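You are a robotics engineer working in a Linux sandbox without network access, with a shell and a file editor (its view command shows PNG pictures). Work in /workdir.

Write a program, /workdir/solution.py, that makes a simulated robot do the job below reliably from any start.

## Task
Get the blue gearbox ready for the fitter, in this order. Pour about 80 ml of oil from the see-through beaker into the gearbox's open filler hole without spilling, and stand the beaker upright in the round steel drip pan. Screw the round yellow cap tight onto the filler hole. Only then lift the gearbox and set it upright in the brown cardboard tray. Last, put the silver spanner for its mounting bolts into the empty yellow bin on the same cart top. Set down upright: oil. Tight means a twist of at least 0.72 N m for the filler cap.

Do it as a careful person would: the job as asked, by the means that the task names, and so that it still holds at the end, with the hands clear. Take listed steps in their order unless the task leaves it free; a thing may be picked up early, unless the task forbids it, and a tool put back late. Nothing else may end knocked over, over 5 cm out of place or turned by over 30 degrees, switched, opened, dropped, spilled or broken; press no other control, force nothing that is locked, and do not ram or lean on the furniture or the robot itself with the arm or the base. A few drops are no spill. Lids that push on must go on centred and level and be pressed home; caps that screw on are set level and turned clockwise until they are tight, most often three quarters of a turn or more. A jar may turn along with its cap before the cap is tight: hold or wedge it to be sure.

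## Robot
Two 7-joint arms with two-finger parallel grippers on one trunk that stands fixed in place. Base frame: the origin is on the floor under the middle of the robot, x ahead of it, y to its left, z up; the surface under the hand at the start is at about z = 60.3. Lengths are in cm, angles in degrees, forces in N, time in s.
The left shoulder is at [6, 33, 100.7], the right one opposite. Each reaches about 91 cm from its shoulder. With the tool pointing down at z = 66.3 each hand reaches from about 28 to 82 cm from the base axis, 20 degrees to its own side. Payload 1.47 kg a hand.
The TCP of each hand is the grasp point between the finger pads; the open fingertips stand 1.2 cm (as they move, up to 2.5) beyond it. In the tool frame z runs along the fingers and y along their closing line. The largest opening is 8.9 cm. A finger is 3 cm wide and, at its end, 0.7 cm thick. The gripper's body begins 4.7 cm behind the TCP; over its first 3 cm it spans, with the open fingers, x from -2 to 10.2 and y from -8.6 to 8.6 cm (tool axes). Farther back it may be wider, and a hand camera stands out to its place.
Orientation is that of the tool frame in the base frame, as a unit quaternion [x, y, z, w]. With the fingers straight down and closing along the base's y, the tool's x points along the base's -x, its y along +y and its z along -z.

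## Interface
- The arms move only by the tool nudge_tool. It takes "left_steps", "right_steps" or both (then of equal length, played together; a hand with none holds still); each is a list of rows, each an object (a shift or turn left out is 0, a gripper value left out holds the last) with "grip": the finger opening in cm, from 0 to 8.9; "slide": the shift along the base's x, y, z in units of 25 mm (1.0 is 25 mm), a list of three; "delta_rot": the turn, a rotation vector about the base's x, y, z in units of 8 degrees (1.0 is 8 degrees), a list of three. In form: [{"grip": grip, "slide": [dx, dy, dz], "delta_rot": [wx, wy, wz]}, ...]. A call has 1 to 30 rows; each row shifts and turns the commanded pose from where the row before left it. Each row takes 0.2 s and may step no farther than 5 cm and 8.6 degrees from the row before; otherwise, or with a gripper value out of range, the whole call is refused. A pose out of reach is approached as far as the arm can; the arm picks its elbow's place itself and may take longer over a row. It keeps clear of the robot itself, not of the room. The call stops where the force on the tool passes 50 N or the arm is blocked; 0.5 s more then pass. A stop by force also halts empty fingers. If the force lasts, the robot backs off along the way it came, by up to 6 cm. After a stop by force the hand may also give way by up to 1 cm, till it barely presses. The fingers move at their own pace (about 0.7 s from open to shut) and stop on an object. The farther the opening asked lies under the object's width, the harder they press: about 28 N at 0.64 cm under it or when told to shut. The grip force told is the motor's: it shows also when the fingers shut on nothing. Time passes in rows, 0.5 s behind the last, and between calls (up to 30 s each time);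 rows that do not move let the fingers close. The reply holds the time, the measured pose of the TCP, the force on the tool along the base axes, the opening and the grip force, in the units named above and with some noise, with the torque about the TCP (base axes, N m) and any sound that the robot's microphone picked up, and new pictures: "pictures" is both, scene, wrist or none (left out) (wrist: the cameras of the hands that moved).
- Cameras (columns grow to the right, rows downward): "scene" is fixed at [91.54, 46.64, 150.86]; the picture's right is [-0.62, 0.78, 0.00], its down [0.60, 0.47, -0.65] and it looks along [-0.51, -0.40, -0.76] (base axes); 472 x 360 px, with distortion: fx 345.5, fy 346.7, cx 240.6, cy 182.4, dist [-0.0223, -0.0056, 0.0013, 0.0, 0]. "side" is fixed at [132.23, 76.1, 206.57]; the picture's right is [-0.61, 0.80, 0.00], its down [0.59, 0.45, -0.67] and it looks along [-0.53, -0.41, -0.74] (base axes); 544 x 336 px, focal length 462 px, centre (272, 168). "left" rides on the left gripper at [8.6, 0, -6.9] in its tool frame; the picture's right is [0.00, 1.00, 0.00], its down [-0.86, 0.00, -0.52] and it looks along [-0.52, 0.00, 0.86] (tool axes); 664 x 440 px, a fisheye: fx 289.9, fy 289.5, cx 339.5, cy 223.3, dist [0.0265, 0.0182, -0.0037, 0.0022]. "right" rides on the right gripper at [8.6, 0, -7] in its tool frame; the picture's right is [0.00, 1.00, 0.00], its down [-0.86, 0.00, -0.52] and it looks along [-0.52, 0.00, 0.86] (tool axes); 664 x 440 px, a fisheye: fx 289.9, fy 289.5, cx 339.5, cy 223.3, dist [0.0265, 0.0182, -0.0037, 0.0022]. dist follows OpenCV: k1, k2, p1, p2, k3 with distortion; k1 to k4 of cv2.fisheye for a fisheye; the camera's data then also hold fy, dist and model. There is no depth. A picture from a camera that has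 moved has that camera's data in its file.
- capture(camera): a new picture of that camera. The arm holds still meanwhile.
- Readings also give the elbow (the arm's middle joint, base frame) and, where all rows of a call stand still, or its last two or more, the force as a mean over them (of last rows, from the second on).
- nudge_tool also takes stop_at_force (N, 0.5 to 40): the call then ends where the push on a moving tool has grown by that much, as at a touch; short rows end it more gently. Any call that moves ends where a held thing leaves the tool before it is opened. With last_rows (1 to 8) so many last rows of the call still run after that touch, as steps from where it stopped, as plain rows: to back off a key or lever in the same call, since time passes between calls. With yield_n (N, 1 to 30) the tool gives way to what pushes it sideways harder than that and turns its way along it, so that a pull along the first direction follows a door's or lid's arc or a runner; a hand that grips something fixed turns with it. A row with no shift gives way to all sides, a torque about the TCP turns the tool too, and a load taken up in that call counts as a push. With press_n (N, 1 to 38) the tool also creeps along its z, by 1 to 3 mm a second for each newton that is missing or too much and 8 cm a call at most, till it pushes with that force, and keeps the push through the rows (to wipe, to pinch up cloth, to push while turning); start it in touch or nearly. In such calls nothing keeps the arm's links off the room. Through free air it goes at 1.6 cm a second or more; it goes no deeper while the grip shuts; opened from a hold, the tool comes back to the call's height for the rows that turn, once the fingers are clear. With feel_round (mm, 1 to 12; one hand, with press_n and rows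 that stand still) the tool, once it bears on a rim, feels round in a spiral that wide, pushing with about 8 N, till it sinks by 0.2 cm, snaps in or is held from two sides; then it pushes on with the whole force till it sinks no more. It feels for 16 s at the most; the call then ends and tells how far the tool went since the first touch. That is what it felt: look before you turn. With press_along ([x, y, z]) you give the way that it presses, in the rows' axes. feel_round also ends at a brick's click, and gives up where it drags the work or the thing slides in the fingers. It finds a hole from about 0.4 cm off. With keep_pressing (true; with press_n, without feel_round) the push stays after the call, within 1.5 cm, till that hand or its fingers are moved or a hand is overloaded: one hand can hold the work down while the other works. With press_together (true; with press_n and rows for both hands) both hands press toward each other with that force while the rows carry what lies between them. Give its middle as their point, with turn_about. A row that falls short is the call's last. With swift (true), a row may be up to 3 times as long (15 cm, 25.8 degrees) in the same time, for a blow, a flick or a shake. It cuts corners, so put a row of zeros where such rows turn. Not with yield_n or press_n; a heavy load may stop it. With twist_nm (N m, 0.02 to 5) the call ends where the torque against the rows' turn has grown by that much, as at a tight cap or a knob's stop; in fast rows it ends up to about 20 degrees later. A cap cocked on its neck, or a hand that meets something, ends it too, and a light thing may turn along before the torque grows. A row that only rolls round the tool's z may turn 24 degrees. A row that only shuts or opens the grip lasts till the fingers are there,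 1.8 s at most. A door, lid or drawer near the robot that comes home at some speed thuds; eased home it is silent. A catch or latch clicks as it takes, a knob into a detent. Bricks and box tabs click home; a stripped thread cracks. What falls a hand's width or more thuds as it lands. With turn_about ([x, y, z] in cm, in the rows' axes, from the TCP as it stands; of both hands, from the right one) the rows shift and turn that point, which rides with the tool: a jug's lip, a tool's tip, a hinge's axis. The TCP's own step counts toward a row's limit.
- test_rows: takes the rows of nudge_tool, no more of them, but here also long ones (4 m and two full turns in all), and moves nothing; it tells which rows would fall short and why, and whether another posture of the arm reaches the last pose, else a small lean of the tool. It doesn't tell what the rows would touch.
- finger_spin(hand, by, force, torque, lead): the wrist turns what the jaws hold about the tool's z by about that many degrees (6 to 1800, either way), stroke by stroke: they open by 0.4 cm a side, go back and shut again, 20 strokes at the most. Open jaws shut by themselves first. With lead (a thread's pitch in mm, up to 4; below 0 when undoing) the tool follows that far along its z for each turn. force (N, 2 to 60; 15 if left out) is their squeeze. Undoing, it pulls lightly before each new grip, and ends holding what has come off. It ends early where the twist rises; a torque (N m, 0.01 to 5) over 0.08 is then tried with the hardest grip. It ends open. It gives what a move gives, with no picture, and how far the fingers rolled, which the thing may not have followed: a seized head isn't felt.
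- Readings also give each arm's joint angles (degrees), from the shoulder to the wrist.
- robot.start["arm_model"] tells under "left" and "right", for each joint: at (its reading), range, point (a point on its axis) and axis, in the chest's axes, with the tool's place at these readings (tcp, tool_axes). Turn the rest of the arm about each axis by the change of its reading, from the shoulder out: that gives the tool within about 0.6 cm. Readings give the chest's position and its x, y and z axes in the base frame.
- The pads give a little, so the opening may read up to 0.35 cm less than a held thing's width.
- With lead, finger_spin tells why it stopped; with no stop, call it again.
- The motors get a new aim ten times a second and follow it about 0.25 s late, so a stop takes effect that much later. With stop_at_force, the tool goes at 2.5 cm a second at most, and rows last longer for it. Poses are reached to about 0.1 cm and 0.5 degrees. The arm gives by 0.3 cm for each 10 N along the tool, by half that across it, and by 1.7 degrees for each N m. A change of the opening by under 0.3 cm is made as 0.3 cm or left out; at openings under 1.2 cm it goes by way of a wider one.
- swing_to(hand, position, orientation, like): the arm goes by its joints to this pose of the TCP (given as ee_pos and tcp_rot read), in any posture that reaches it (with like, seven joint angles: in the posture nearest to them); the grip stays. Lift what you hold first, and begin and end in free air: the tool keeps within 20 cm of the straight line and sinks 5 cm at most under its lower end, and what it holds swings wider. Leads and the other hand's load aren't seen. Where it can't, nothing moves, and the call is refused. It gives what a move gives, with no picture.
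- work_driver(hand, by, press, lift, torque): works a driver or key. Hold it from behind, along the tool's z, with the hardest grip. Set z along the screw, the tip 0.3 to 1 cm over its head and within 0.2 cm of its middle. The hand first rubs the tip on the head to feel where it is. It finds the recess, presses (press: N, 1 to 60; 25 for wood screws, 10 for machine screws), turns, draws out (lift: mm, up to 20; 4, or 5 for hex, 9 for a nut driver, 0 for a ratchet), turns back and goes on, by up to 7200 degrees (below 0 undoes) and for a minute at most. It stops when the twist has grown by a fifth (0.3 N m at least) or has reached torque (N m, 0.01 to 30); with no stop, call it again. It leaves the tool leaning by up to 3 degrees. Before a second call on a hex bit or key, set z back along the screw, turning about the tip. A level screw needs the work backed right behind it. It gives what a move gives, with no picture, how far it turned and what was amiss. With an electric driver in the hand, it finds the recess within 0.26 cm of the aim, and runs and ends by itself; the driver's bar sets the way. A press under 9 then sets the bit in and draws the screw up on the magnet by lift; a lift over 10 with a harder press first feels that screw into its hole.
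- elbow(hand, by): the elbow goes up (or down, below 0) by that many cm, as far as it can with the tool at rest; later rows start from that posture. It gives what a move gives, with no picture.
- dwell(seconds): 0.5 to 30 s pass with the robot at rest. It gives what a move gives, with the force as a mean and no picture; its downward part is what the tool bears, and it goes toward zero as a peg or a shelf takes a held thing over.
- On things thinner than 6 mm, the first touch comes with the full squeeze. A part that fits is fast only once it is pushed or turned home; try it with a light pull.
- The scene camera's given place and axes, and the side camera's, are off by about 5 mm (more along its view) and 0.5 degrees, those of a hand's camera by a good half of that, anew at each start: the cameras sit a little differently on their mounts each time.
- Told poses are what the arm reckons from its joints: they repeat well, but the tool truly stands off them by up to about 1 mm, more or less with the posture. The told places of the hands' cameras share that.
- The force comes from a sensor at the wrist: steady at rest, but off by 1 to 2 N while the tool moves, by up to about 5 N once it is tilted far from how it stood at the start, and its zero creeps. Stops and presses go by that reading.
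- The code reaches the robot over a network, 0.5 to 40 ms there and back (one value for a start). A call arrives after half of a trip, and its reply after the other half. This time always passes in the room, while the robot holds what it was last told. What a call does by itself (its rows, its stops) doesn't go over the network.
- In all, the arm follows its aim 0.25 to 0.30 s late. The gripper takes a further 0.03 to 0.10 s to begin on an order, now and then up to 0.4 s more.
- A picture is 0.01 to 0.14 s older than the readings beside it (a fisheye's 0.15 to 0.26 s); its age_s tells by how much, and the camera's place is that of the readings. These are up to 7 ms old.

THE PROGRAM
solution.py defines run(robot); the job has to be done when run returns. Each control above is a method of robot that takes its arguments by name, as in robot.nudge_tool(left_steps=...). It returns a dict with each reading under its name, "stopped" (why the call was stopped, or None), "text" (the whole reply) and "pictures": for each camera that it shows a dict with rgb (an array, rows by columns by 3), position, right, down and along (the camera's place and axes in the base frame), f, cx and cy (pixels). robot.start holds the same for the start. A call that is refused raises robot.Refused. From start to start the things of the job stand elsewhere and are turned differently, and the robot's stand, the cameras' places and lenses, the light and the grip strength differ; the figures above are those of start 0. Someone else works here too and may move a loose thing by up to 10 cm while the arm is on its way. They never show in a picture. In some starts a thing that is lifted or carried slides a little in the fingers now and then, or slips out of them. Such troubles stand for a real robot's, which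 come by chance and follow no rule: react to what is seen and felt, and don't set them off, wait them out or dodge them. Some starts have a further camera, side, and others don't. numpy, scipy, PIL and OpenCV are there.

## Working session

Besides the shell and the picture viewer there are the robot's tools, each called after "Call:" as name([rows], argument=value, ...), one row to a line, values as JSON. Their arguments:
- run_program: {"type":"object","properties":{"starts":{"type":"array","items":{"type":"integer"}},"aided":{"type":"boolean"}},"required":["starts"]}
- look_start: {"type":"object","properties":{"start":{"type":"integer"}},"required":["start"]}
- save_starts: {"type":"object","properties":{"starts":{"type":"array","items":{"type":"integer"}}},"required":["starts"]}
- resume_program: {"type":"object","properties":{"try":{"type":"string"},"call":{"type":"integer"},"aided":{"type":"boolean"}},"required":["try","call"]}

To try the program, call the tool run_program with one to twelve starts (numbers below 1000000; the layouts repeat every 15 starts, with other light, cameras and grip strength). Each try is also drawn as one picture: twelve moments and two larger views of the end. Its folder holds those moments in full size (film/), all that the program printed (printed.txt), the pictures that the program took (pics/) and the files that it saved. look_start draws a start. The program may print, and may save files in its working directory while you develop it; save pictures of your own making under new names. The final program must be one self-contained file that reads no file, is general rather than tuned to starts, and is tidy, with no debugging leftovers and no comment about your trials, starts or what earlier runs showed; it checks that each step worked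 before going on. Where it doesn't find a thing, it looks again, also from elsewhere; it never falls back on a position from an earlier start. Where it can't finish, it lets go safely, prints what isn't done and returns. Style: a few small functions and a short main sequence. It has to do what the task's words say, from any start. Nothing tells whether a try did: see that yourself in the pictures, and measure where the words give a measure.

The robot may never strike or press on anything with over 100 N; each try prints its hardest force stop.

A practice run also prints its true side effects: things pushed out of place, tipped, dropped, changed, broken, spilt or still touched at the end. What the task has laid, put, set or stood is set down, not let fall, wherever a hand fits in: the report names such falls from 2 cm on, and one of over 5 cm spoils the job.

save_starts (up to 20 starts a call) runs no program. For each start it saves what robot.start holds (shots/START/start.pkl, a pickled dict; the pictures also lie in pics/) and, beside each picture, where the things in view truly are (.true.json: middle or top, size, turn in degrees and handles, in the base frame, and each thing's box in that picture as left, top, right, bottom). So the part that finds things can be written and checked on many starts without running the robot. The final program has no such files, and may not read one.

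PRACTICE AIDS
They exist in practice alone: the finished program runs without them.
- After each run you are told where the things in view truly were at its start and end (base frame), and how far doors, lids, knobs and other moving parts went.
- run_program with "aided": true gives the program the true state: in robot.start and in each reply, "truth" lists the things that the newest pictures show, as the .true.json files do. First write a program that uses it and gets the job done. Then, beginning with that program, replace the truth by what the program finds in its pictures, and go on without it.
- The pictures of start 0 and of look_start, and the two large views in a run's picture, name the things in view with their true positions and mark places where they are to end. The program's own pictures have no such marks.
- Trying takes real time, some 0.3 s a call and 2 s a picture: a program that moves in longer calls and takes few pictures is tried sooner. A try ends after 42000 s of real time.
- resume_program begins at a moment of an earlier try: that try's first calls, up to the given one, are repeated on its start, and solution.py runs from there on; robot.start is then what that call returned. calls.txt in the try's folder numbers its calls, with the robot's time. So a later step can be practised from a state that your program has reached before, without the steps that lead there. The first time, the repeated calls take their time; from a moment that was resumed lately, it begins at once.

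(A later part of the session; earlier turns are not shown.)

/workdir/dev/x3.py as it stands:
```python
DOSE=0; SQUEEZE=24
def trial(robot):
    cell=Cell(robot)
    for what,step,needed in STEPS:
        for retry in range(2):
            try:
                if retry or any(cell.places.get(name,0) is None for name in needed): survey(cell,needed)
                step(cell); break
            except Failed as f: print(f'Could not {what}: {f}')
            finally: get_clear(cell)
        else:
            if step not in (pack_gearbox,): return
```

```bash
cd /workdir && ls && wc -l src/* && cat src/a_head.py src/d_robot.py
```

```text
build.py
dev
mont.py
pics
runs
shots
solution.py
src
start0
v
  103 src/a_head.py
  195 src/b_vision.py
   54 src/c_room.py
  185 src/d_robot.py
   88 src/e_look.py
  156 src/f_oil.py
  114 src/g_cap.py
  179 src/h_carry.py
   34 src/i_spanner.py
   43 src/j_main.py
 1151 total
"""Fill, cap and pack a gearbox, then put its spanner away.

Lengths are in cm, angles in degrees, forces in N. A thing's place is (x, y, yaw); a hand's pose is
(x, y, z, yaw, tilt, roll). Things are found by their outlines in the hand cameras' pictures.
"""
import cv2
import numpy as np
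from scipy.ndimage import gaussian_filter, map_coordinates
from scipy.optimize import brentq, least_squares
from scipy.spatial.distance import cdist
from scipy.spatial.transform import Rotation

TABLE = 60.3
FLOOR = 0.4                  # of the pan, the tray and the bin, above the table
NECK_TOP, CAP_TOP = TABLE + 11.76, TABLE + 12.2
HOLE_RADIUS, BODY_RADIUS, CAP_RADIUS = 2.33, 5.57, 3.15
BEAKER_HEIGHT, RIM_RADIUS = 12.0, 3.565
OPEN = 8.9
CRUISE = TABLE + 26          # hands travel at this height
FLAT = 35                    # a hand that tilts by more may come into line with the forearm
GENTLE = 0.5                 # the pace with a load


class Failed(Exception):
    """A step did not work."""


def require(condition, complaint):
    if not condition:
        raise Failed(complaint)


# ---------------------------------------------------------------- geometry

def stack(*columns):
    return np.stack(np.broadcast_arrays(*columns), -1).astype(float)


def grid(*axes):
    """All combinations of the axes' values, as one flat array per axis."""
    return [a.ravel() for a in np.meshgrid(*axes, indexing="ij")]


def wrap(angle):
    return (angle + 180) % 360 - 180


def ramp(value, low, high):
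    return np.clip((value - low) / (high - low), 0, 1)


def frame(yaw, tilt=0.0, roll=0.0):
    """Tool axes: camera side facing `yaw`, fingers leaning that way by `tilt`, then rolled about that way."""
    angles = stack(yaw, roll, np.negative(tilt))
    matrices = Rotation.from_euler("ZXY", angles.reshape(-1, 3), degrees=True).as_matrix() * [1, -1, -1]
    return matrices.reshape(angles.shape + (3,))


def axes(pose):
    return frame(pose[..., 3], pose[..., 4], pose[..., 5])


def turn(yaw):
    return frame(yaw) * [1, -1, -1]


def ahead(yaw, distance, z=0.0):
    return stack(distance * np.cos(np.radians(yaw)), distance * np.sin(np.radians(yaw)), z)


def at(place, z):
    return stack(place[..., 0], place[..., 1], z)


def aim(point, yaw, tilt=0.0, roll=0.0, offset=(0, 0, 0)):
    """The hand pose that brings the tool-frame point `offset` to `point`."""
    position = point - (frame(yaw, tilt, roll) @ np.array(offset, float)[..., None])[..., 0]
    return stack(*np.moveaxis(position, -1, 0), yaw, tilt, roll)


def shifted(pose, by):
    return pose + stack(*np.moveaxis(np.array(by, float), -1, 0), 0, 0, 0)


def raised(pose, height):
    return shifted(pose, stack(0, 0, height))


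def cruising(pose):
    return raised(pose, np.maximum(CRUISE - pose[..., 2], 0))


def beside(pose, place, lift=0.0):
    """A hand pose given in a thing's own axes, in the base frame."""
    position = (turn(place[..., 2]) @ pose[..., :3, None])[..., 0] + at(place, lift)
    return aim(position, pose[..., 3] + place[..., 2], pose[..., 4], pose[..., 5])


def carried(shape, pose):
    """Tool-frame points in the base frame."""
    return pose[..., None, :3] + shape @ np.swapaxes(axes(pose), -1, -2)




# ---------------------------------------------------------------- the robot

def effort(paths):
    """The rows that it takes, at full pace, to get to each point along paths that are played together."""
    steps = np.diff(paths, axis=1)
    rows = np.maximum(np.linalg.norm(steps[..., :3], axis=-1) / 3, np.linalg.norm(steps[..., 3:], axis=-1) / 5)
    return np.r_[0, np.cumsum(rows.max(0) + 1e-6)]


def rows_along(poses):
    turns = Rotation.from_matrix(axes(poses[1:]) @ np.swapaxes(axes(poses[:-1]), -1, -2)).as_rotvec(degrees=True)
    return [{"slide": (slide / 2.5).tolist(), "delta_rot": (spin / 8).tolist()}
            for slide, spin in zip(np.diff(poses[:, :3], axis=0), turns)]


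class Arm:
    """One arm with its gripper and camera."""

    def __init__(self, cell, name, side):
        self.cell, self.name, self.side = cell, name, side
        self.shoulder = np.array(cell.reply["chest position"]) + [6, 33 * side, 0]
        self.parked = aim(np.array([42, 45 * side, 100]), 0)
        self.mount = np.zeros(6)
        self.taken_from = None       # where the hand took up what it holds

    def read(self, key):
        return np.array(self.cell.reply[f"{self.name}_{key}"], float)

    def bearing(self, pose):
        return np.degrees(np.arctan2(pose[..., 1] - self.shoulder[1], pose[..., 0] - self.shoulder[0]))

    def unwound(self, pose):
        """The same pose, with its yaw within the wrist's range."""
        return aim(pose[:3], self.bearing(pose) + self.twist(pose), *pose[4:])

    @property
    def pose(self):
        upright = Rotation.from_quat(self.read("tcp_rot")).as_matrix() * [1, -1, -1]
        yaw, roll, dip = Rotation.from_matrix(upright).as_euler("ZXY", degrees=True)
        return self.unwound(np.r_[self.read("ee_pos"), yaw, -dip, roll])

    def spare_reach(self, poses):
        x, y, z = np.moveaxis(((self.shoulder - poses[..., :3])[..., None, :] @ axes(poses))[..., 0, :], -1, 0)
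        return 64.9 - np.hypot(z + 24.7, np.hypot(x, y) - 7.6)

    def twist(self, poses):
        """How far the hand faces to the left of the arm's own direction."""
        return wrap(poses[..., 3] - self.bearing(poses))

    def strain(self, poses):
        """The cost of poses for which the arm is nearly stretched, folded or wound up, or its wrist straight."""
        spare = np.array([self.spare_reach(poses), self.spare_reach(cruising(poses))])
        twist = abs(self.twist(poses))
        return (2 * tight(spare.min(0) - 0.5) + 2 * tight(46 - spare.max(0)) + 15 * tight(160 - twist)
                + 15 * tight(np.maximum(twist - 7, 4 * (FLAT - poses[..., 4]))))

    def crosses(self, start, end):
        """Whether a flat hand would pass the arm's own direction, where the wrist can flip over."""
        return (self.twist(start) * self.twist(end) < 0) & (np.minimum(start[..., 4], end[..., 4]) > FLAT)

    def path_to(self, pose):
        """The straight way to a pose, bent where it would pass too far from the shoulder or too near."""
        path = np.linspace(self.pose, self.unwound(pose), 40)
        spare = self.spare_reach(path)
        allowed = np.clip(spare, min(3, spare[0], spare[-1]), max(42, spare[0], spare[-1]))
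        return shifted(path, ahead(self.bearing(path), spare - allowed))

    def go(self, pose, pace=1.0):
        self.cell.go({self: pose}, pace)

    def rise(self, pace=1.0):
        if self.pose[2] < CRUISE - 0.5:
            self.go(cruising(self.pose), pace)

    def travel(self, pose, pace=1.0):
        """Go to above a pose, over everything that stands on the cart."""
        self.rise(pace)
        if self.crosses(self.pose, pose):
            bearing = -15 * self.side
            self.go(aim(self.shoulder + ahead(bearing, 55, 3), bearing, self.pose[4]), pace)
        self.go(cruising(pose), pace)

    def swing(self, pose):
        """Take up a pose in the arm's plain posture, with an empty hand."""
        self.rise()
        posture = [-self.side * float(self.bearing(pose)), 10, 0, 110, 0, 55, self.side * float(self.twist(pose))]
        try:
            self.cell.call("swing_to", hand=self.name, position=pose[:3].tolist(), like=posture,
                           orientation=Rotation.from_matrix(axes(pose)).as_quat().tolist())
        except Failed:
            self.go(pose)

    def park(self):
        if np.linalg.norm(self.pose - self.parked) > 3:
            self.swing(self.parked)

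    def grip(self, width):
        if abs(self.read("gripper_width") - width) > 0.2:
            self.cell.call("nudge_tool", **{f"{self.name}_steps": [{"grip": float(width)}]})

    def holds(self, width):
        return abs(self.read("gripper_width") - width) < 0.5 and self.read("grasp_force") > 8

    def touch_down(self, depth, force=3):
        """Sink slowly by up to `depth`; tells whether the hand or its load has touched something."""
        return self.cell.play({self: self.path_to(raised(self.pose, -depth))}, 0.05, stop_at_force=force)

    def take_up(self, width, pace=1.0):
        """Close the fingers on a thing of this width and lift it."""
        self.grip(0)
        require(self.holds(width), "the fingers have not closed on the thing")
        self.taken_from = self.pose
        self.go(raised(self.pose, 2), 0.2)
        self.rise(pace)
        require(self.holds(width), "the thing has slipped out")

    def set_down(self, pose, opening, clear, force=3):
        """Lower the load to a pose, feeling the way from the height `clear` on; let go of it and rise."""
        self.go(raised(pose, clear), GENTLE)
        self.cell.go({self: raised(pose, 1)}, 0.2, stop_at_force=force + 2)
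        require(self.touch_down(2.5, force), "there is nothing to set the load on")
        self.grip(opening)
        self.taken_from = None
        self.go(raised(self.pose, 5), 0.3)
        self.rise()

    def let_go(self):
        """Put back what the hand has taken up, and open it."""
        width = self.read("gripper_width")
        if self.taken_from is not None and width > 0.5 and self.holds(width):
            self.travel(self.taken_from, GENTLE)
            self.set_down(self.taken_from, min(width + 2.5, OPEN), clear=8)
        self.taken_from = None
        self.grip(min(width + 2.5, OPEN))

    def look(self):
        self.cell.call("dwell", seconds=0.5)
        return View(self.cell.robot.capture(camera=self.name)["pictures"][self.name], self.mount)


class Cell:
    """The robot and what it knows of the things on the cart."""

    def __init__(self, robot):
        self.robot, self.reply = robot, robot.start
        self.arms = self.left, self.right = Arm(self, "left", 1), Arm(self, "right", -1)
        self.places = dict.fromkeys(name for name in LOOKS if name != "capped gearbox")
        self.oil_at_start = None

    def call(self, tool, **arguments):
        try:
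            self.reply = getattr(self.robot, tool)(**arguments)
        except self.robot.Refused as refusal:
            raise Failed(f"{tool} was refused: {refusal}") from None

    def play(self, paths, pace, **options):
        """Move hands along their paths together, easing in and out; tells whether the motion was stopped."""
        rows = effort(np.array(list(paths.values()))) / pace
        calls = int(np.ceil(rows[-1] / 30))
        t = np.linspace(0, 1, int(np.ceil(rows[-1] / calls)) + 1)
        for i in range(calls):
            marks = (i + t * t * (3 - 2 * t)) / calls * rows[-1]
            steps = {f"{arm.name}_steps": rows_along(stack(*(np.interp(marks, rows, column) for column in path.T)))
                     for arm, path in paths.items()}
            self.call("nudge_tool", **steps, **options)
            if self.reply["stopped"]:
                return True
        return False

    def follow(self, paths, pace=1.0, **options):
        require(not self.play(paths, pace, **options), f"a move was stopped: {self.reply['stopped']}")
        for arm, path in paths.items():
            miss = arm.pose - path[-1]
            require(np.linalg.norm(miss[:3]) < 0.8 and abs(wrap(miss[3:])).max() < 3,
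                    f"the {arm.name} arm fell short of its aim")

    def go(self, poses, pace=1.0, **options):
        self.follow({arm: arm.path_to(pose) for arm, pose in poses.items()}, pace, **options)

    def room(self, points, skip=(), within=None):
        """The least distance of each set of points from the things on the cart and from the robot's beam."""
        return np.min([clearance(points, SOLIDS[name], place, name == within) for name, place in self.places.items()
                       if place is not None and name not in skip] + [clearance(points, ROBOT_BEAM)], 0)
```

```bash
cd /workdir && cat src/e_look.py src/f_oil.py
```

```text
# ---------------------------------------------------------------- finding things

CART = (20, -38), (92, 50)
SURE = {"gearbox": 1.3, "capped gearbox": 1.3, "cap": 1.8, "beaker": 1.1, "pan": 1.05, "tray": 1.6, "bin": 1.65,
        "spanner": 1.5}
VIEWPOINTS = np.array([[(47, 27, 95, 0, 0, 0), (47, -19, 95, 0, 0, 0)],
                       [(64, 22, 92, 0, 28, 0), (64, -14, 92, 0, 28, 0)],
                       [(42, 30, 87, -70, 10, 0), (42, -22, 87, 70, 10, 0)],
                       [(62, 30, 87, -70, 10, 0), (62, -14, 87, 70, 10, 0)]], float)


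def survey(cell, needed):
    """Find the things on the cart, from further viewpoints as long as a needed one is missing."""
    for arm, pose in zip(cell.arms, VIEWPOINTS[0]):
        arm.swing(pose)
    views, missing = [arm.look() for arm in cell.arms], set(cell.places)
    for poses in VIEWPOINTS[1:]:
        cell.go(dict(zip(cell.arms, poses)))
        views += [arm.look() for arm in cell.arms]
        for name in list(missing):
            place, sureness = find(views, name, *CART)
            if sureness > SURE[name]:
                cell.places[name] = place
                missing.remove(name)
        if missing.isdisjoint(needed):
            break
    cell.go({arm: arm.parked for arm in cell.arms})
    require(missing.isdisjoint(needed), "not found: " + ", ".join(missing.intersection(needed)))


def relocate(cell, name, views, lift=0.0):
    """Find a thing anew around its last place; tells whether it has moved."""
    last = cell.places[name]
    place, sureness = find(views, name, last[:2] - 12, last[:2] + 12, lift)
    require(sureness > 0.8 * SURE[name], f"the {name} is out of sight")
    cell.places[name] = place
    return np.hypot(*(place - last)[:2]) > 1.5 or abs(wrap(place[2] - last[2])) > 6


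def in_place(cell, name, views, lift=0.0):
    """Whether a thing shows where it is expected; if so, its place is made exact."""
    place, share = refine(views, name, cell.places[name], lift)
    if share < 0.22 or np.hypot(*(place - cell.places[name])[:2]) > 1:
        return False
    cell.places[name] = place
    return True


def approach(cell, name, plan, heights=(10, 5, 0), pace=1.0):
    """Lower hands to the poses that plan(cell) gives in a thing's own axes, starting afresh if it has moved."""
    for _ in range(4):
        poses = plan(cell)
        for arm, pose in poses.items():
            arm.travel(beside(pose, cell.places[name]), pace)
        if relocate(cell, name, [arm.look() for arm in poses]):
            continue
        for height in heights:
            paths = {arm: arm.path_to(beside(pose, cell.places[name], height)) for arm, pose in poses.items()}
            if cell.play(paths, 0.25, stop_at_force=5) or not in_place(cell, name, [arm.look() for arm in poses]):
                break
        else:
            cell.go({arm: beside(pose, cell.places[name], heights[-1]) for arm, pose in poses.items()}, 0.1)
            return poses
    raise Failed(f"the hands do not get to the {name}")


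def calibrate_cameras(cell):
    """Measure how each camera sits on its hand, from views of the gearbox from all sides."""
    def model(values):
        return np.concatenate([HOLE, SHOULDER]) + [at(values, 0), np.zeros(3)], values[2:]

    for arm in cell.arms:
        views = []
        for yaw, height, *offset in ((-110, 18, 0, 0), (-110, 6, 0, 0), (-10, 6, -5, 4), (70, 6, 0, 0),
                                     (110, 18, -5, -5)):
            hole = at(cell.places["gearbox"], NECK_TOP)
            bearing = arm.bearing(hole)
            arm.go(aim(hole + turn(bearing) @ [*offset, height], bearing + yaw))
            views.append(arm.look())
            if len(views) == 1:
                relocate(cell, "gearbox", views)
        arm.park()
        values, shares = fit_outline(views, model, [*cell.places["gearbox"][:2], *np.zeros(6)],
                                     [1, 1, 0.3, 0.3, 0.5, 0.3, 0.3, 0.3], (18, 12, 8, 5, 3, 2))
        require(shares.min() > 0.6, f"the {arm.name} camera's views of the gearbox do not agree")
        arm.mount = values[2:]


# ---------------------------------------------------------------- the oil

DOSE = 80                            # ml
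CLING = 11                           # ml: oil is thick, so this much more stays in the beaker than its lean allows
BEAKER_TILT = 45                     # of the hand that holds the beaker upright; its camera looks into it
RIM_IN_HAND = np.array([0.5, 0, 2.8]) @ frame(0, BEAKER_TILT)
RIM = np.concatenate([ring(3.37, 0, count=48), ring(RIM_RADIUS, 0, count=48)])


def bore(depth):
    """The beaker's inner radius at a depth below its rim."""
    return 3.4 - depth / 30


def volume_below(depth, lean=0.0):
    """What the beaker holds below a level that meets its lower wall at this depth, when it leans."""
    depths = np.linspace(depth, BEAKER_HEIGHT - 0.3, 200)
    chord = np.clip((bore(0) - (depths - depth) / np.tan(np.radians(lean) + 1e-9)) / bore(depths), -1, 1)
    return np.mean(bore(depths) ** 2 * (np.arccos(chord) - chord * np.sqrt(1 - chord ** 2))) * np.ptp(depths)


def lean_keeping(volume):
    """The lean at which the beaker keeps just this volume."""
    return brentq(lambda lean: volume_below(0, lean) - max(volume, 1), 0, 89.9)


class HeldBeaker:
    """How the beaker sits in the hand: the middle of its rim, and the hand's tilt at which it stands upright."""

    def __init__(self, arm):
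        self.arm, self.rim, self.tilt = arm, RIM_IN_HAND, BEAKER_TILT

    def placed(self, outline, rim, tilt):
        """An outline, given from the middle of the rim, in the base frame."""
        hand = axes(self.arm.pose)
        middle = self.arm.pose[:3] + rim @ hand.T
        return outline @ frame(0, tilt) @ hand.T + np.stack([middle, 0 * middle], -2)[..., None, :, :]

    def find_rim(self, view):
        shifts = stack(*grid(np.arange(-0.8, 1.5, 0.1), np.arange(-0.3, 0.31, 0.1), np.arange(-2.5, 0.7, 0.08)))
        rims = RIM_IN_HAND + shifts @ frame(0, BEAKER_TILT)
        contrast = np.linalg.norm(view.contrast(self.placed(RIM[::2], rims, self.tilt)), axis=-1)
        self.rim, shares = fit_outline([view], lambda rim: (self.placed(RIM, rim, self.tilt), None),
                                       rims[np.minimum(contrast, 0.1).mean(-1).argmax()], 1, (3, 2))
        require(shares[0] > 0.4 and np.linalg.norm(self.rim - RIM_IN_HAND) < 1.3, "the beaker has slid in the hand")

    def measure(self):
        """The oil in the upright beaker. Its dark edge shows the level's depth, and how the beaker leans."""
        def level(x, y, depth):
            return self.placed(ring(bore(depth), -depth, x, y, count=48), self.rim, self.arm.pose[4])

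        self.arm.cell.call("dwell", seconds=2)
        view = self.arm.look()
        self.find_rim(view)
        guesses = np.array(grid(np.arange(-1.5, 1.51, 0.1), np.arange(-0.3, 0.31, 0.1), np.arange(2, 11.5, 0.1)))
        darker = np.sqrt(np.maximum(view.contrast(level(*guesses))[..., 0], 0)).mean(-1)
        (x, _, depth), shares = fit_outline([view], lambda v: (level(*v), None), guesses[:, darker.argmax()], 1, (2, 2))
        require(shares[0] > 0.7, "the oil's level does not show")
        self.tilt = self.arm.pose[4] - np.degrees(x / depth)
        return volume_below(depth)

    def standing(self, place, floor, yaw):
        """The hand's pose when the beaker stands on a floor."""
        return aim(at(place, TABLE + floor + BEAKER_HEIGHT), yaw, self.tilt, 0, self.rim)

    def pouring(self, hole, yaw, lean):
        """Hand poses that keep the beaker's lip over the filler hole, as low as the housing allows."""
        slope = np.tan(np.radians(np.maximum(lean, 0.1)))
        height = np.minimum(0.6 + np.maximum(2.7 / slope, BODY_RADIUS / slope - 3.4),
                            1.5 + (BEAKER_HEIGHT + 0.5) * np.cos(np.radians(lean)))
        lip = self.rim + RIM_RADIUS * frame(0, self.tilt)[0]
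        return aim(at(hole, NECK_TOP + height) - ahead(yaw, 0.3), yaw, self.tilt - lean, 0, lip)


def plan_beaker_grasp(cell, name="beaker"):
    """The pose in which the left hand holds the upright beaker where the named thing stands."""
    grasps = HeldBeaker(cell.left).standing(np.zeros(2), 0, np.arange(0, 360, 5))
    poses = beside(grasps, cell.places[name])
    room = cell.room(carried(hand_shape(OPEN), poses), skip=["beaker", "pan"])
    cost = tight(room) + 2 * cell.left.strain(poses)
    return {cell.left: grasps[cheapest(cost, "hold the beaker")]}


def plan_pour(cell):
    """The hand's pose, in the gearbox's axes, from which the beaker is leant over the filler hole."""
    leans = np.array([0, 25, 35, 45, 55, 65, 80])
    pours = HeldBeaker(cell.left).pouring(np.zeros(2), np.arange(0, 360, 5)[:, None], leans)
    poses = beside(pours, cell.places["gearbox"])
    wall = ring(3.4, np.array([0, -3, -6, -9, -12]), count=12)[..., 0, :].reshape(-1, 3)
    points = carried(np.concatenate([hand_shape(7), wall @ frame(0, BEAKER_TILT) + RIM_IN_HAND]), poses)
    room = np.minimum(cell.room(points, skip=["beaker", "gearbox"]),
                      clearance(points, FEET_AND_BOSS + SHAFTS, cell.places["gearbox"]))
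    return {cell.left: pours[cheapest((tight(room) + cell.left.strain(poses)).max(1), "pour")][0]}


def bring_beaker(cell, name, plan):
    """Carry the beaker to above its planned pose at a thing, after a look from where it does not hide that."""
    arm = cell.left
    for _ in range(4):
        grasp = plan(cell)[arm]
        pose = cruising(beside(grasp, cell.places[name]))
        lookouts = aim(at(cell.places[name], pose[2]) + ahead(pose[3] + np.arange(90, 271, 15), 24), *pose[3:])
        arm.travel(lookouts[(arm.strain(lookouts) + arm.crosses(lookouts, pose)).argmin()], GENTLE)
        if not relocate(cell, name, [arm.look()]):
            return arm.travel(beside(grasp, cell.places[name]), GENTLE)
    raise Failed(f"the beaker does not get to the {name}")


def pour(cell, beaker, volume, amount):
    """Pour an amount of the beaker's volume into the filler hole below its lip."""
    def lean_to(lean, pace):
        poses = beaker.pouring(cell.places["gearbox"], yaw, np.linspace(beaker.tilt - arm.pose[4], lean, 40)[1:])
        cell.follow({arm: np.array([arm.pose, *poses])}, pace)

    arm, yaw, brink = cell.left, cell.left.pose[3], lean_keeping(volume) - 8
    try:
        lean_to(brink, GENTLE)
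        view = arm.look()
        beaker.find_rim(view)
        require(in_place(cell, "gearbox", [view]), "the gearbox has moved")
        lean_to(lean_keeping(volume - amount - CLING), 0.12)
        cell.call("dwell", seconds=6)
        lean_to(brink, 0.4)
    finally:
        lean_to(0, GENTLE)


def stand_beaker(cell, beaker):
    """Stand the held beaker in the middle of the pan."""
    arm = cell.left
    bring_beaker(cell, "pan", lambda c: plan_beaker_grasp(c, "pan"))
    beaker.measure()
    arm.set_down(beaker.standing(cell.places["pan"], FLOOR, arm.pose[3]), OPEN, clear=8)
    cell.places["beaker"] = cell.places["pan"]
    views = [arm.look()]
    relocate(cell, "beaker", views, FLOOR)
    relocate(cell, "pan", views)
    require(np.hypot(*(cell.places["beaker"] - cell.places["pan"])[:2]) < 2.8, "the beaker is not in the pan")


def pour_oil(cell):
    arm, beaker = cell.left, HeldBeaker(cell.left)
    arm.grip(OPEN)
    approach(cell, "beaker", plan_beaker_grasp)
    arm.take_up(6.9, GENTLE)
    bring_beaker(cell, "gearbox", plan_pour)
    for _ in range(6):
        volume = beaker.measure()
        cell.oil_at_start = cell.oil_at_start or volume
        lacking = DOSE - (cell.oil_at_start - volume)
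        if lacking < 6:
            return stand_beaker(cell, beaker)
        pour(cell, beaker, volume, lacking - 1)
    raise Failed("the oil does not flow as it should")
```

```bash
cd /workdir && cat src/g_cap.py src/h_carry.py src/i_spanner.py src/j_main.py; cat log.py x3.py build.py 2>/dev/null; ls dev 2>/dev/null
```

```text
# ---------------------------------------------------------------- the cap

CAP_WIDTH, TIGHT = 6.35, 0.9         # cm, N m
CAP_GRIP = 0.7                       # the grasp point above the cap's top
CAP_TRAVEL = 0.4                     # from lying on the neck to tight
STROKE = 280                         # the most that the hand turns clockwise with one grip


def plan_from_above(cell, name, z, stroke=0):
    """The best pose of the right hand, pointing down, over a thing's middle, with room for a clockwise stroke."""
    grasps = aim(np.array([0, 0, z]), np.arange(0, 360, 10)[:, None] - np.linspace(0, stroke, 25))
    poses = beside(grasps, cell.places[name])
    cost = tight(cell.room(carried(hand_shape(OPEN), poses), skip=[name])) + cell.right.strain(poses)
    return {cell.right: grasps[cheapest(cost.max(1), f"reach the {name}")][0]}


def find_held_cap(arm):
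    """The middle of the held cap's top, in the tool frame."""
    def model(offset):
        return ring(CAP_RADIUS, 0, count=60) + [carried(offset[None], arm.pose)[0], np.zeros(3)], None

    offset, shares = fit_outline([arm.look()], model, [0, 0, CAP_GRIP], 0.5, (16, 10, 6, 3, 2))
    require(arm.holds(CAP_WIDTH) and shares[0] > 0.6, "the cap does not sit right in the hand")
    return offset


def set_cap_on(cell):
    """Set the cap level on the filler neck; gives the pose from which to turn it."""
    arm = cell.right
    approach(cell, "cap", lambda c: plan_from_above(c, "cap", TABLE + 1.5 + CAP_GRIP))
    arm.take_up(CAP_WIDTH)
    grasp = approach(cell, "gearbox", lambda c: plan_from_above(c, "gearbox", CAP_TOP + CAP_GRIP, STROKE), (10, 6, 3.4))
    start = beside(grasp[arm], cell.places["gearbox"])
    seat = aim(at(start, CAP_TOP + CAP_TRAVEL), start[3], offset=find_held_cap(arm))
    arm.go(raised(seat, 1.5), 0.2)
    require(arm.touch_down(2.2), "the cap does not meet the neck")
    if arm.pose[2] - seat[2] > 0.35:
        cell.call("nudge_tool", right_steps=[{}] * 5, press_n=8, feel_round=4)
    require(arm.holds(CAP_WIDTH) and abs(arm.pose[2] - seat[2]) < 0.35, "the cap does not sit on the neck")
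    arm.grip(8)
    arm.taken_from = None
    cell.places["capped gearbox"] = cell.places.pop("gearbox")
    del cell.places["cap"]
    return start


def fit_cap(cell):
    """Set the cap on the filler neck and run it down the thread until it begins to bite."""
    arm = cell.right
    arm.grip(OPEN)
    if "cap" in cell.places:
        start = set_cap_on(cell)
    else:
        approach(cell, "capped gearbox", lambda c: plan_from_above(c, "capped gearbox", CAP_TOP + CAP_GRIP, STROKE))
        start = arm.pose
    for _ in range(4):
        arm.go(start, 1.1)
        arm.grip(0)
        require(arm.holds(CAP_WIDTH), "the hand has missed the cap")
        stroke = np.linspace(start, start - [0, 0, 0, STROKE, 0, 0])
        bites = cell.play({arm: stroke}, 1, press_n=10, twist_nm=0.25)
        arm.grip(8)
        if bites:
            arm.rise()
            return relocate(cell, "capped gearbox", [arm.look()])
    raise Failed("the cap does not catch the thread")


def plan_tightening(cell):
    """Poses in the gearbox's axes: of one hand on a shaft, then of the other on the cap."""
    shaft, tilt, roll = grid([0, 90], [30, 45, 55, 65], [-30, -15, 0, 15, 30])
    holds = aim(ahead(shaft, np.where(shaft, 9.4, 11.3), TABLE + 5.6), shaft + 180, tilt, roll, (0, 0, 1.2))
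    turns = aim(np.array([0, 0, CAP_TOP + CAP_GRIP]), np.arange(0, 360, 10)[:, None] - [0, 20, 40])
    place = cell.places["capped gearbox"]
    hold_poses, turn_poses = beside(holds, place), beside(turns, place)
    hold_points, turn_points = carried(hand_shape(5), hold_poses), carried(hand_shape(8), turn_poses)
    room = np.minimum(cell.room(hold_points, skip=["capped gearbox"]), 3 * clearance(hold_points, HOUSING + FEET_AND_BOSS, place))
    apart = np.array([[cdist(a, b.reshape(-1, 3)).min() for b in turn_points] for a in hold_points])
    wrists = hold_poses[:, :3] - 25 * axes(hold_poses)[..., 2]
    cost = np.array([(tight(room) + holder.strain(hold_poses) + abs(roll) / 100
                      + 8 * tight(15 + holder.side * (wrists[:, 1] - place[1])))[:, None]
                     + 2 * tight(apart - 2) + turner.strain(turn_poses).max(1)
                     for holder, turner in (cell.arms, cell.arms[::-1])])
    holder, hold, turning = cheapest(cost, "hold the gearbox")
    plan = {cell.arms[holder]: holds[hold], cell.arms[1 - holder]: turns[turning, 0]}
    for arm, width in zip(plan, (5, 8)):
        arm.grip(width)
    return plan


def tighten_cap(cell):
    """Hold the gearbox by a shaft and turn the cap until it is tight."""
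    holder, turner = approach(cell, "capped gearbox", plan_tightening)
    holder.grip(0)
    require(0.8 < holder.read("gripper_width") < 2.8, "the hand has missed the shaft")
    start, twist = turner.pose, 0
    for _ in range(10):
        zero = turner.read("torque")[2]
        turner.grip(0)
        require(turner.holds(CAP_WIDTH), "the hand has missed the cap")
        while twist < TIGHT and start[3] - turner.pose[3] < 40:
            step = 1 if twist > 0.3 else 2.5
            cell.call("nudge_tool", **{f"{turner.name}_steps": [{"delta_rot": [0, 0, -step / 8]}, {}, {}]})
            twist = turner.read("torque")[2] - zero
        turner.grip(8)
        if twist >= TIGHT:
            break
        turner.go(start)
    holder.grip(5)
    for arm in (turner, holder):
        arm.rise()
    require(twist >= TIGHT, "the cap does not get tight")


# ---------------------------------------------------------------- the gearbox

WEIGHT, SQUEEZE = 21.5, 22           # N: too heavy for one hand, so two carry it squeezed between them
STAND_OFF = 0.9                      # of the fingertips from the housing, on the way down
OVER_WALL = 7.5                      # the lift that clears the tray's wall
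FOOTPRINT = np.concatenate([oblong(TABLE, 8.4, 5, 1.5)[:, 0], ring(BODY_RADIUS, TABLE)[:, 0],
                            stack([10.5, 12.2, 0, 0], [0, 0, 8, 10.4], TABLE + 4.7)])


def squeezing(bearing, gap=0.0):
    """The pose, in the gearbox's axes, in which both open fingertips bear on the housing from that side."""
    tips = ahead(bearing, np.sqrt(BODY_RADIUS ** 2 - OPEN ** 2 / 4) + gap, TABLE + 7.1)
    return aim(tips, bearing + 180, 45, 0, (1.5, 0, fingertip(OPEN)))


def squeeze_costs(cell, place, within=None):
    """The sides from which a hand misses boss and shafts, and the cost of each pair of them (left, right)."""
    sides = np.r_[-9:10:3, 88:113:3, 160:275:3]
    poses = beside(squeezing(sides, STAND_OFF), place, FLOOR if within else 0)
    room = cell.room(carried(hand_shape(OPEN), poses), skip=["capped gearbox"], within=within)
    left, right = (0.5 * tight(room + 0.3) + arm.strain(poses) + 8 * tight(60 - abs(wrap(poses[:, 3] + 90 * arm.side)))
                   for arm in cell.arms)
    return sides, left[:, None] + right + 10 * tight(58 - abs(wrap(sides[:, None] - sides + 180)))


def footprints(places):
    return FOOTPRINT @ np.swapaxes(turn(places[..., 2]), -1, -2) + at(places, 0)[..., None, :]


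def tray_room(cell, places):
    """The least distance of the gearbox from the tray's walls, seen from above."""
    return clearance(footprints(places) * [1, 1, 0], SOLIDS["tray"], cell.places["tray"], within=True)


def plan_goal(cell, yaw):
    """The gearbox's place in the tray at this yaw, and the cost of each squeeze there."""
    goals = stack(*grid(np.arange(-5, 5, 0.2), np.arange(-5, 5, 0.2)), yaw) + at(cell.places["tray"], 0)
    room = tray_room(cell, goals)
    best = (np.minimum(room, 1.2) - np.hypot(*goals[:, :2].T) / 20).argmax()
    return goals[best], squeeze_costs(cell, goals[best], "tray")[1] + 0.5 * tight(room[best] - 0.2)


def plan_squeeze(cell):
    """Both hands' poses, in the gearbox's axes, from which it can be carried into the tray as it stands."""
    here = cell.places["capped gearbox"]
    sides, cost = squeeze_costs(cell, here, "tray" if tray_room(cell, here) > -2 else None)
    pair = cheapest(cost + plan_goal(cell, here[2])[1], "carry the gearbox")
    return {arm: squeezing(sides[index], STAND_OFF) for arm, index in zip(cell.arms, pair)}


def slide_path(here, spot):
    """The places that the gearbox passes when it is slid to a spot and then turned there."""
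    return np.concatenate([np.linspace(here, at(spot, here[2]), 12), np.linspace(at(spot, here[2]), spot, 36)])


def plan_slide(cell):
    """The spot and yaw, reached by turning clockwise, from which the gearbox is best carried; None if it is there."""
    here, tray = cell.places["capped gearbox"], cell.places["tray"]
    plans = [((squeeze_costs(cell, here)[1] + plan_goal(cell, here[2])[1]).min() - 2.5, None)]
    for yaw in here[2] - (here[2] - tray[2] - np.array([-11, 0, 11, 169, 180, 191])) % 360:
        into = plan_goal(cell, yaw)[1]
        for way, aside in zip(*grid(np.arange(0, 0.51, 0.1), [-8, -4, 0, 4, 8])):
            spot = at(here + way * (tray - here) + [0, aside, 0], yaw)
            room = cell.room(footprints(slide_path(here, spot)[3:]), skip=["capped gearbox"]).min()
            cost = 2 * tight(room - 0.3) + np.hypot(*(spot - here)[:2]) / 20 + (here[2] - yaw) / 250
            if cost < 20:
                plans.append((cost + (squeeze_costs(cell, spot)[1] + into).min(), spot))
    return plans[cheapest(np.array([cost for cost, _ in plans]), "line the gearbox up")[0]][1]


def slide_gearbox(cell, spot):
    """Slide and turn the gearbox on the cart by its cap. Turning clockwise cannot loosen that."""
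    arm, here = cell.right, cell.places["capped gearbox"]
    spot = at(spot, max(spot[2], here[2] - STROKE))
    arm.grip(OPEN)
    grasp = approach(cell, "capped gearbox",
                     lambda c: plan_from_above(c, "capped gearbox", CAP_TOP + CAP_GRIP, here[2] - spot[2]))[arm]
    if np.hypot(*(cell.places["capped gearbox"] - here)[:2]) < 1.5:
        arm.grip(0)
        require(arm.holds(CAP_WIDTH), "the hand has missed the cap")
        zero = arm.read("force")[2]
        for _ in range(8):
            if zero - arm.read("force")[2] < WEIGHT / 3:
                cell.play({arm: arm.path_to(raised(arm.pose, 0.1))}, 0.02)
        path = beside(grasp, slide_path(here, spot))
        cell.follow({arm: path + arm.pose - path[0]}, GENTLE)
        cell.places["capped gearbox"] = spot
        arm.grip(OPEN)
    arm.rise()
    relocate(cell, "capped gearbox", [arm.look()])
    arm.park()


class Squeeze:
    """The gearbox between the open fingertips of both hands."""

    def __init__(self, cell):
        for arm in cell.arms:
            arm.grip(OPEN)
        grasps = approach(cell, "capped gearbox", plan_squeeze)
        self.cell, self.start = cell, cell.places["capped gearbox"]
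        poses = {arm: beside(shifted(grasp, ahead(grasp[3], STAND_OFF)), self.start) for arm, grasp in grasps.items()}
        cell.go(poses, 0.1)
        self.unloaded = sum(arm.read("force")[2] for arm in cell.arms)
        self.press(SQUEEZE)
        self.hold = {arm: at(pose[:2] - self.start[:2], arm.pose[2]) for arm, pose in poses.items()}

    def press(self, force):
        rest = [{"slide": [0, 0, 0]}] * 10
        self.cell.call("nudge_tool", left_steps=rest, right_steps=rest, press_n=force, press_together=True)

    def load(self):
        return self.unloaded - sum(arm.read("force")[2] for arm in self.cell.arms)

    def move(self, place, lift, pace):
        """Move toward a place and lift, making good each arm's sag, so that the gearbox hangs level."""
        ways = {arm: at(place, lift) + hold - arm.pose[:3] for arm, hold in self.hold.items()}
        level = np.mean(list(ways.values()), 0)
        paths = {arm: np.linspace(arm.pose, shifted(arm.pose, at(level, way[2]))) for arm, way in ways.items()}
        return self.cell.play(paths, pace, press_n=SQUEEZE, press_together=True)

    def haul(self, place, lift, pace=0.3):
        require(not self.move(place, lift, pace), f"the carry was stopped: {self.cell.reply['stopped']}")
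        require(self.load() > WEIGHT / 2, "the hands do not bear the gearbox")

    def land(self, place, floor):
        self.haul(place, floor + 1.2)
        for _ in range(8):
            if self.load() > 3:
                self.move(place, floor - 0.4, 0.08)
        self.cell.places["capped gearbox"] = place
        self.press(3)

    def release(self):
        poses = {arm: shifted(arm.pose, ahead(arm.pose[3], -1.5)) for arm in self.cell.arms}
        for goal, pace in ((poses, 0.15), ({arm: cruising(pose) for arm, pose in poses.items()}, GENTLE)):
            for _ in range(4):
                if not self.cell.play({arm: arm.path_to(pose) for arm, pose in goal.items()}, pace):
                    break


def carry_gearbox(cell):
    """Lift the gearbox with both hands and set it in the tray, or else back where it stood."""
    squeeze = Squeeze(cell)
    start = squeeze.start
    try:
        goal = plan_goal(cell, start[2])[0]
        squeeze.haul(start, 2.5, 0.1)
        squeeze.haul(start, OVER_WALL)
        for place in np.linspace(start, goal, 4)[1:]:
            squeeze.haul(place, OVER_WALL, 0.4)
        require(in_place(cell, "tray", [arm.look() for arm in cell.arms]), "the tray has moved")
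        goal = plan_goal(cell, start[2])[0]
        squeeze.haul(goal, OVER_WALL - 1)
        squeeze.haul(goal, 4)
        squeeze.land(goal, FLOOR)
    except Failed:
        if min(np.hypot(*arm.read("force")[:2]) for arm in cell.arms) > SQUEEZE / 2:
            squeeze.move(cell.right.pose[:3] - squeeze.hold[cell.right], OVER_WALL, 0.3)
            squeeze.haul(start, OVER_WALL)
            squeeze.land(start, 0)
        raise
    finally:
        squeeze.release()


def pack_gearbox(cell):
    for _ in range(4):
        spot = None if tray_room(cell, cell.places["capped gearbox"]) > -2 else plan_slide(cell)
        if spot is None:
            break
        slide_gearbox(cell, spot)
    carry_gearbox(cell)
    views = [arm.look() for arm in cell.arms]
    relocate(cell, "capped gearbox", views, FLOOR)
    relocate(cell, "tray", views)
    require(tray_room(cell, cell.places["capped gearbox"]) > -0.5, "the gearbox is not well inside the tray")


# ---------------------------------------------------------------- the spanner

def plan_spanner(cell):
    """The left hand's pose in the spanner's axes, and its pose in the bin's axes for laying it down."""
    arm, best = cell.left, []
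    ends = stack(*grid([-10.4, 10.4], [-1.6, 1.6], [TABLE]))
    for flip, tilt in zip(*grid([0, 180], [0, 12])):
        corner = (-1.5 if tilt else 0, 0, fingertip(4))
        grasp = aim(np.array([0, 0, TABLE]), flip, tilt, 0, corner)
        x, y, yaw, roll = grid(np.arange(-4, 4.1), np.arange(-4, 4.1, 2), np.arange(0, 360, 15), [-24, -12, 0, 12, 24])
        drops = aim(stack(x, y, TABLE + FLOOR), yaw, tilt, roll, corner)
        pick, poses = beside(grasp, cell.places["spanner"]), beside(drops, cell.places["bin"])
        shape = np.concatenate([hand_shape(4), (ends - grasp[:3]) @ axes(grasp)])
        cost = (tight(cell.room(carried(hand_shape(4), pick), skip=["spanner"])) + arm.strain(pick) + tilt / 12
                + tight(cell.room(carried(shape, poses), skip=["spanner"], within="bin")) + arm.strain(poses)
                + abs(roll) / 40)
        best.append((cost.min(), grasp, drops[cost.argmin()]))
    return best[cheapest(np.array([plan[0] for plan in best]), "move the spanner")[0]][1:]


def stow_spanner(cell):
    arm = cell.left
    arm.grip(4)
    grasp = approach(cell, "spanner", lambda c: {arm: plan_spanner(c)[0]}, heights=(10, 4, 1))[arm]
    require(arm.touch_down(1.6), "the fingers do not meet the cart")
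    arm.go(raised(arm.pose, 0.2), 0.1)
    arm.take_up(1.1)
    drop = approach(cell, "bin", lambda c: {arm: plan_spanner(c)[1]}, heights=(16,))[arm]
    pose = beside(drop, cell.places["bin"])
    arm.set_down(pose, 3, clear=15, force=6)
    cell.places["spanner"] = np.r_[pose[:2], pose[3] - grasp[3]]
    relocate(cell, "spanner", [arm.look()], FLOOR)


# ---------------------------------------------------------------- the job

STEPS = [("set up the cameras", calibrate_cameras, ["gearbox", "beaker", "pan", "bin", "tray"]),
         ("pour the oil and stand the beaker in the pan", pour_oil, ["gearbox", "beaker", "pan"]),
         ("screw the cap on", fit_cap, ["gearbox", "cap", "capped gearbox"]),
         ("tighten the cap", tighten_cap, ["capped gearbox"]),
         ("set the gearbox in the tray", pack_gearbox, ["capped gearbox", "tray"]),
         ("put the spanner into the bin", stow_spanner, ["spanner", "bin"])]


def get_clear(cell):
    for action in (Arm.let_go, Arm.rise, Arm.park):
        for arm in cell.arms:
            try:
                action(arm)
            except Failed as failure:
                print(f"The {arm.name} hand cannot get clear: {failure}")


def attempt(cell, what, step, needed):
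    """Do a step; where it fails, get clear, look at everything afresh and try again."""
    for retry in range(4):
        try:
            if retry or any(cell.places.get(name, 0) is None for name in needed):
                survey(cell, needed)
            step(cell)
            return True
        except Failed as failure:
            print(f"Could not {what}: {failure}")
        finally:
            get_clear(cell)
    return False


def run(robot):
    cell = Cell(robot)
    for index, step in enumerate(STEPS):
        if not attempt(cell, *step):
            print("Not done:", "; ".join(what for what, _, _ in STEPS[index:]))
            return
    print("The job is done.")
import sys,glob
s=''.join(open(f).read() for f in sorted(glob.glob('/workdir/src/*.py')))
for f in sys.argv[1:]:
    s+='\n\n'+(open('/workdir/dev/'+f).read() if f.endswith('.py') else f+'\n')
open('/workdir/solution.py','w').write(s)
base.py
base2.py
c1.py
cam.py
capviews.pkl
data.py
e1.py
e2.py
e3.py
e4.py
e5.py
e6.py
e7.py
ed.py
fix0.npy
geo.py
lib.py
log.py
m1.py
m2.py
m3.py
m4.py
mounts.pkl
oilviews.pkl
p1.py
p2.py
show.py
show2.py
t_bad.py
t_bk.py
t_cal.py
t_cap.py
t_cap2.py
t_delta.py
t_dim.py
t_oil.py
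t_oil2.py
t_oil3.py
t_plan.py
t_rim.py
t_sq.py
t_survey.py
truths.pkl
x1.py
x2.py
x3.py
```

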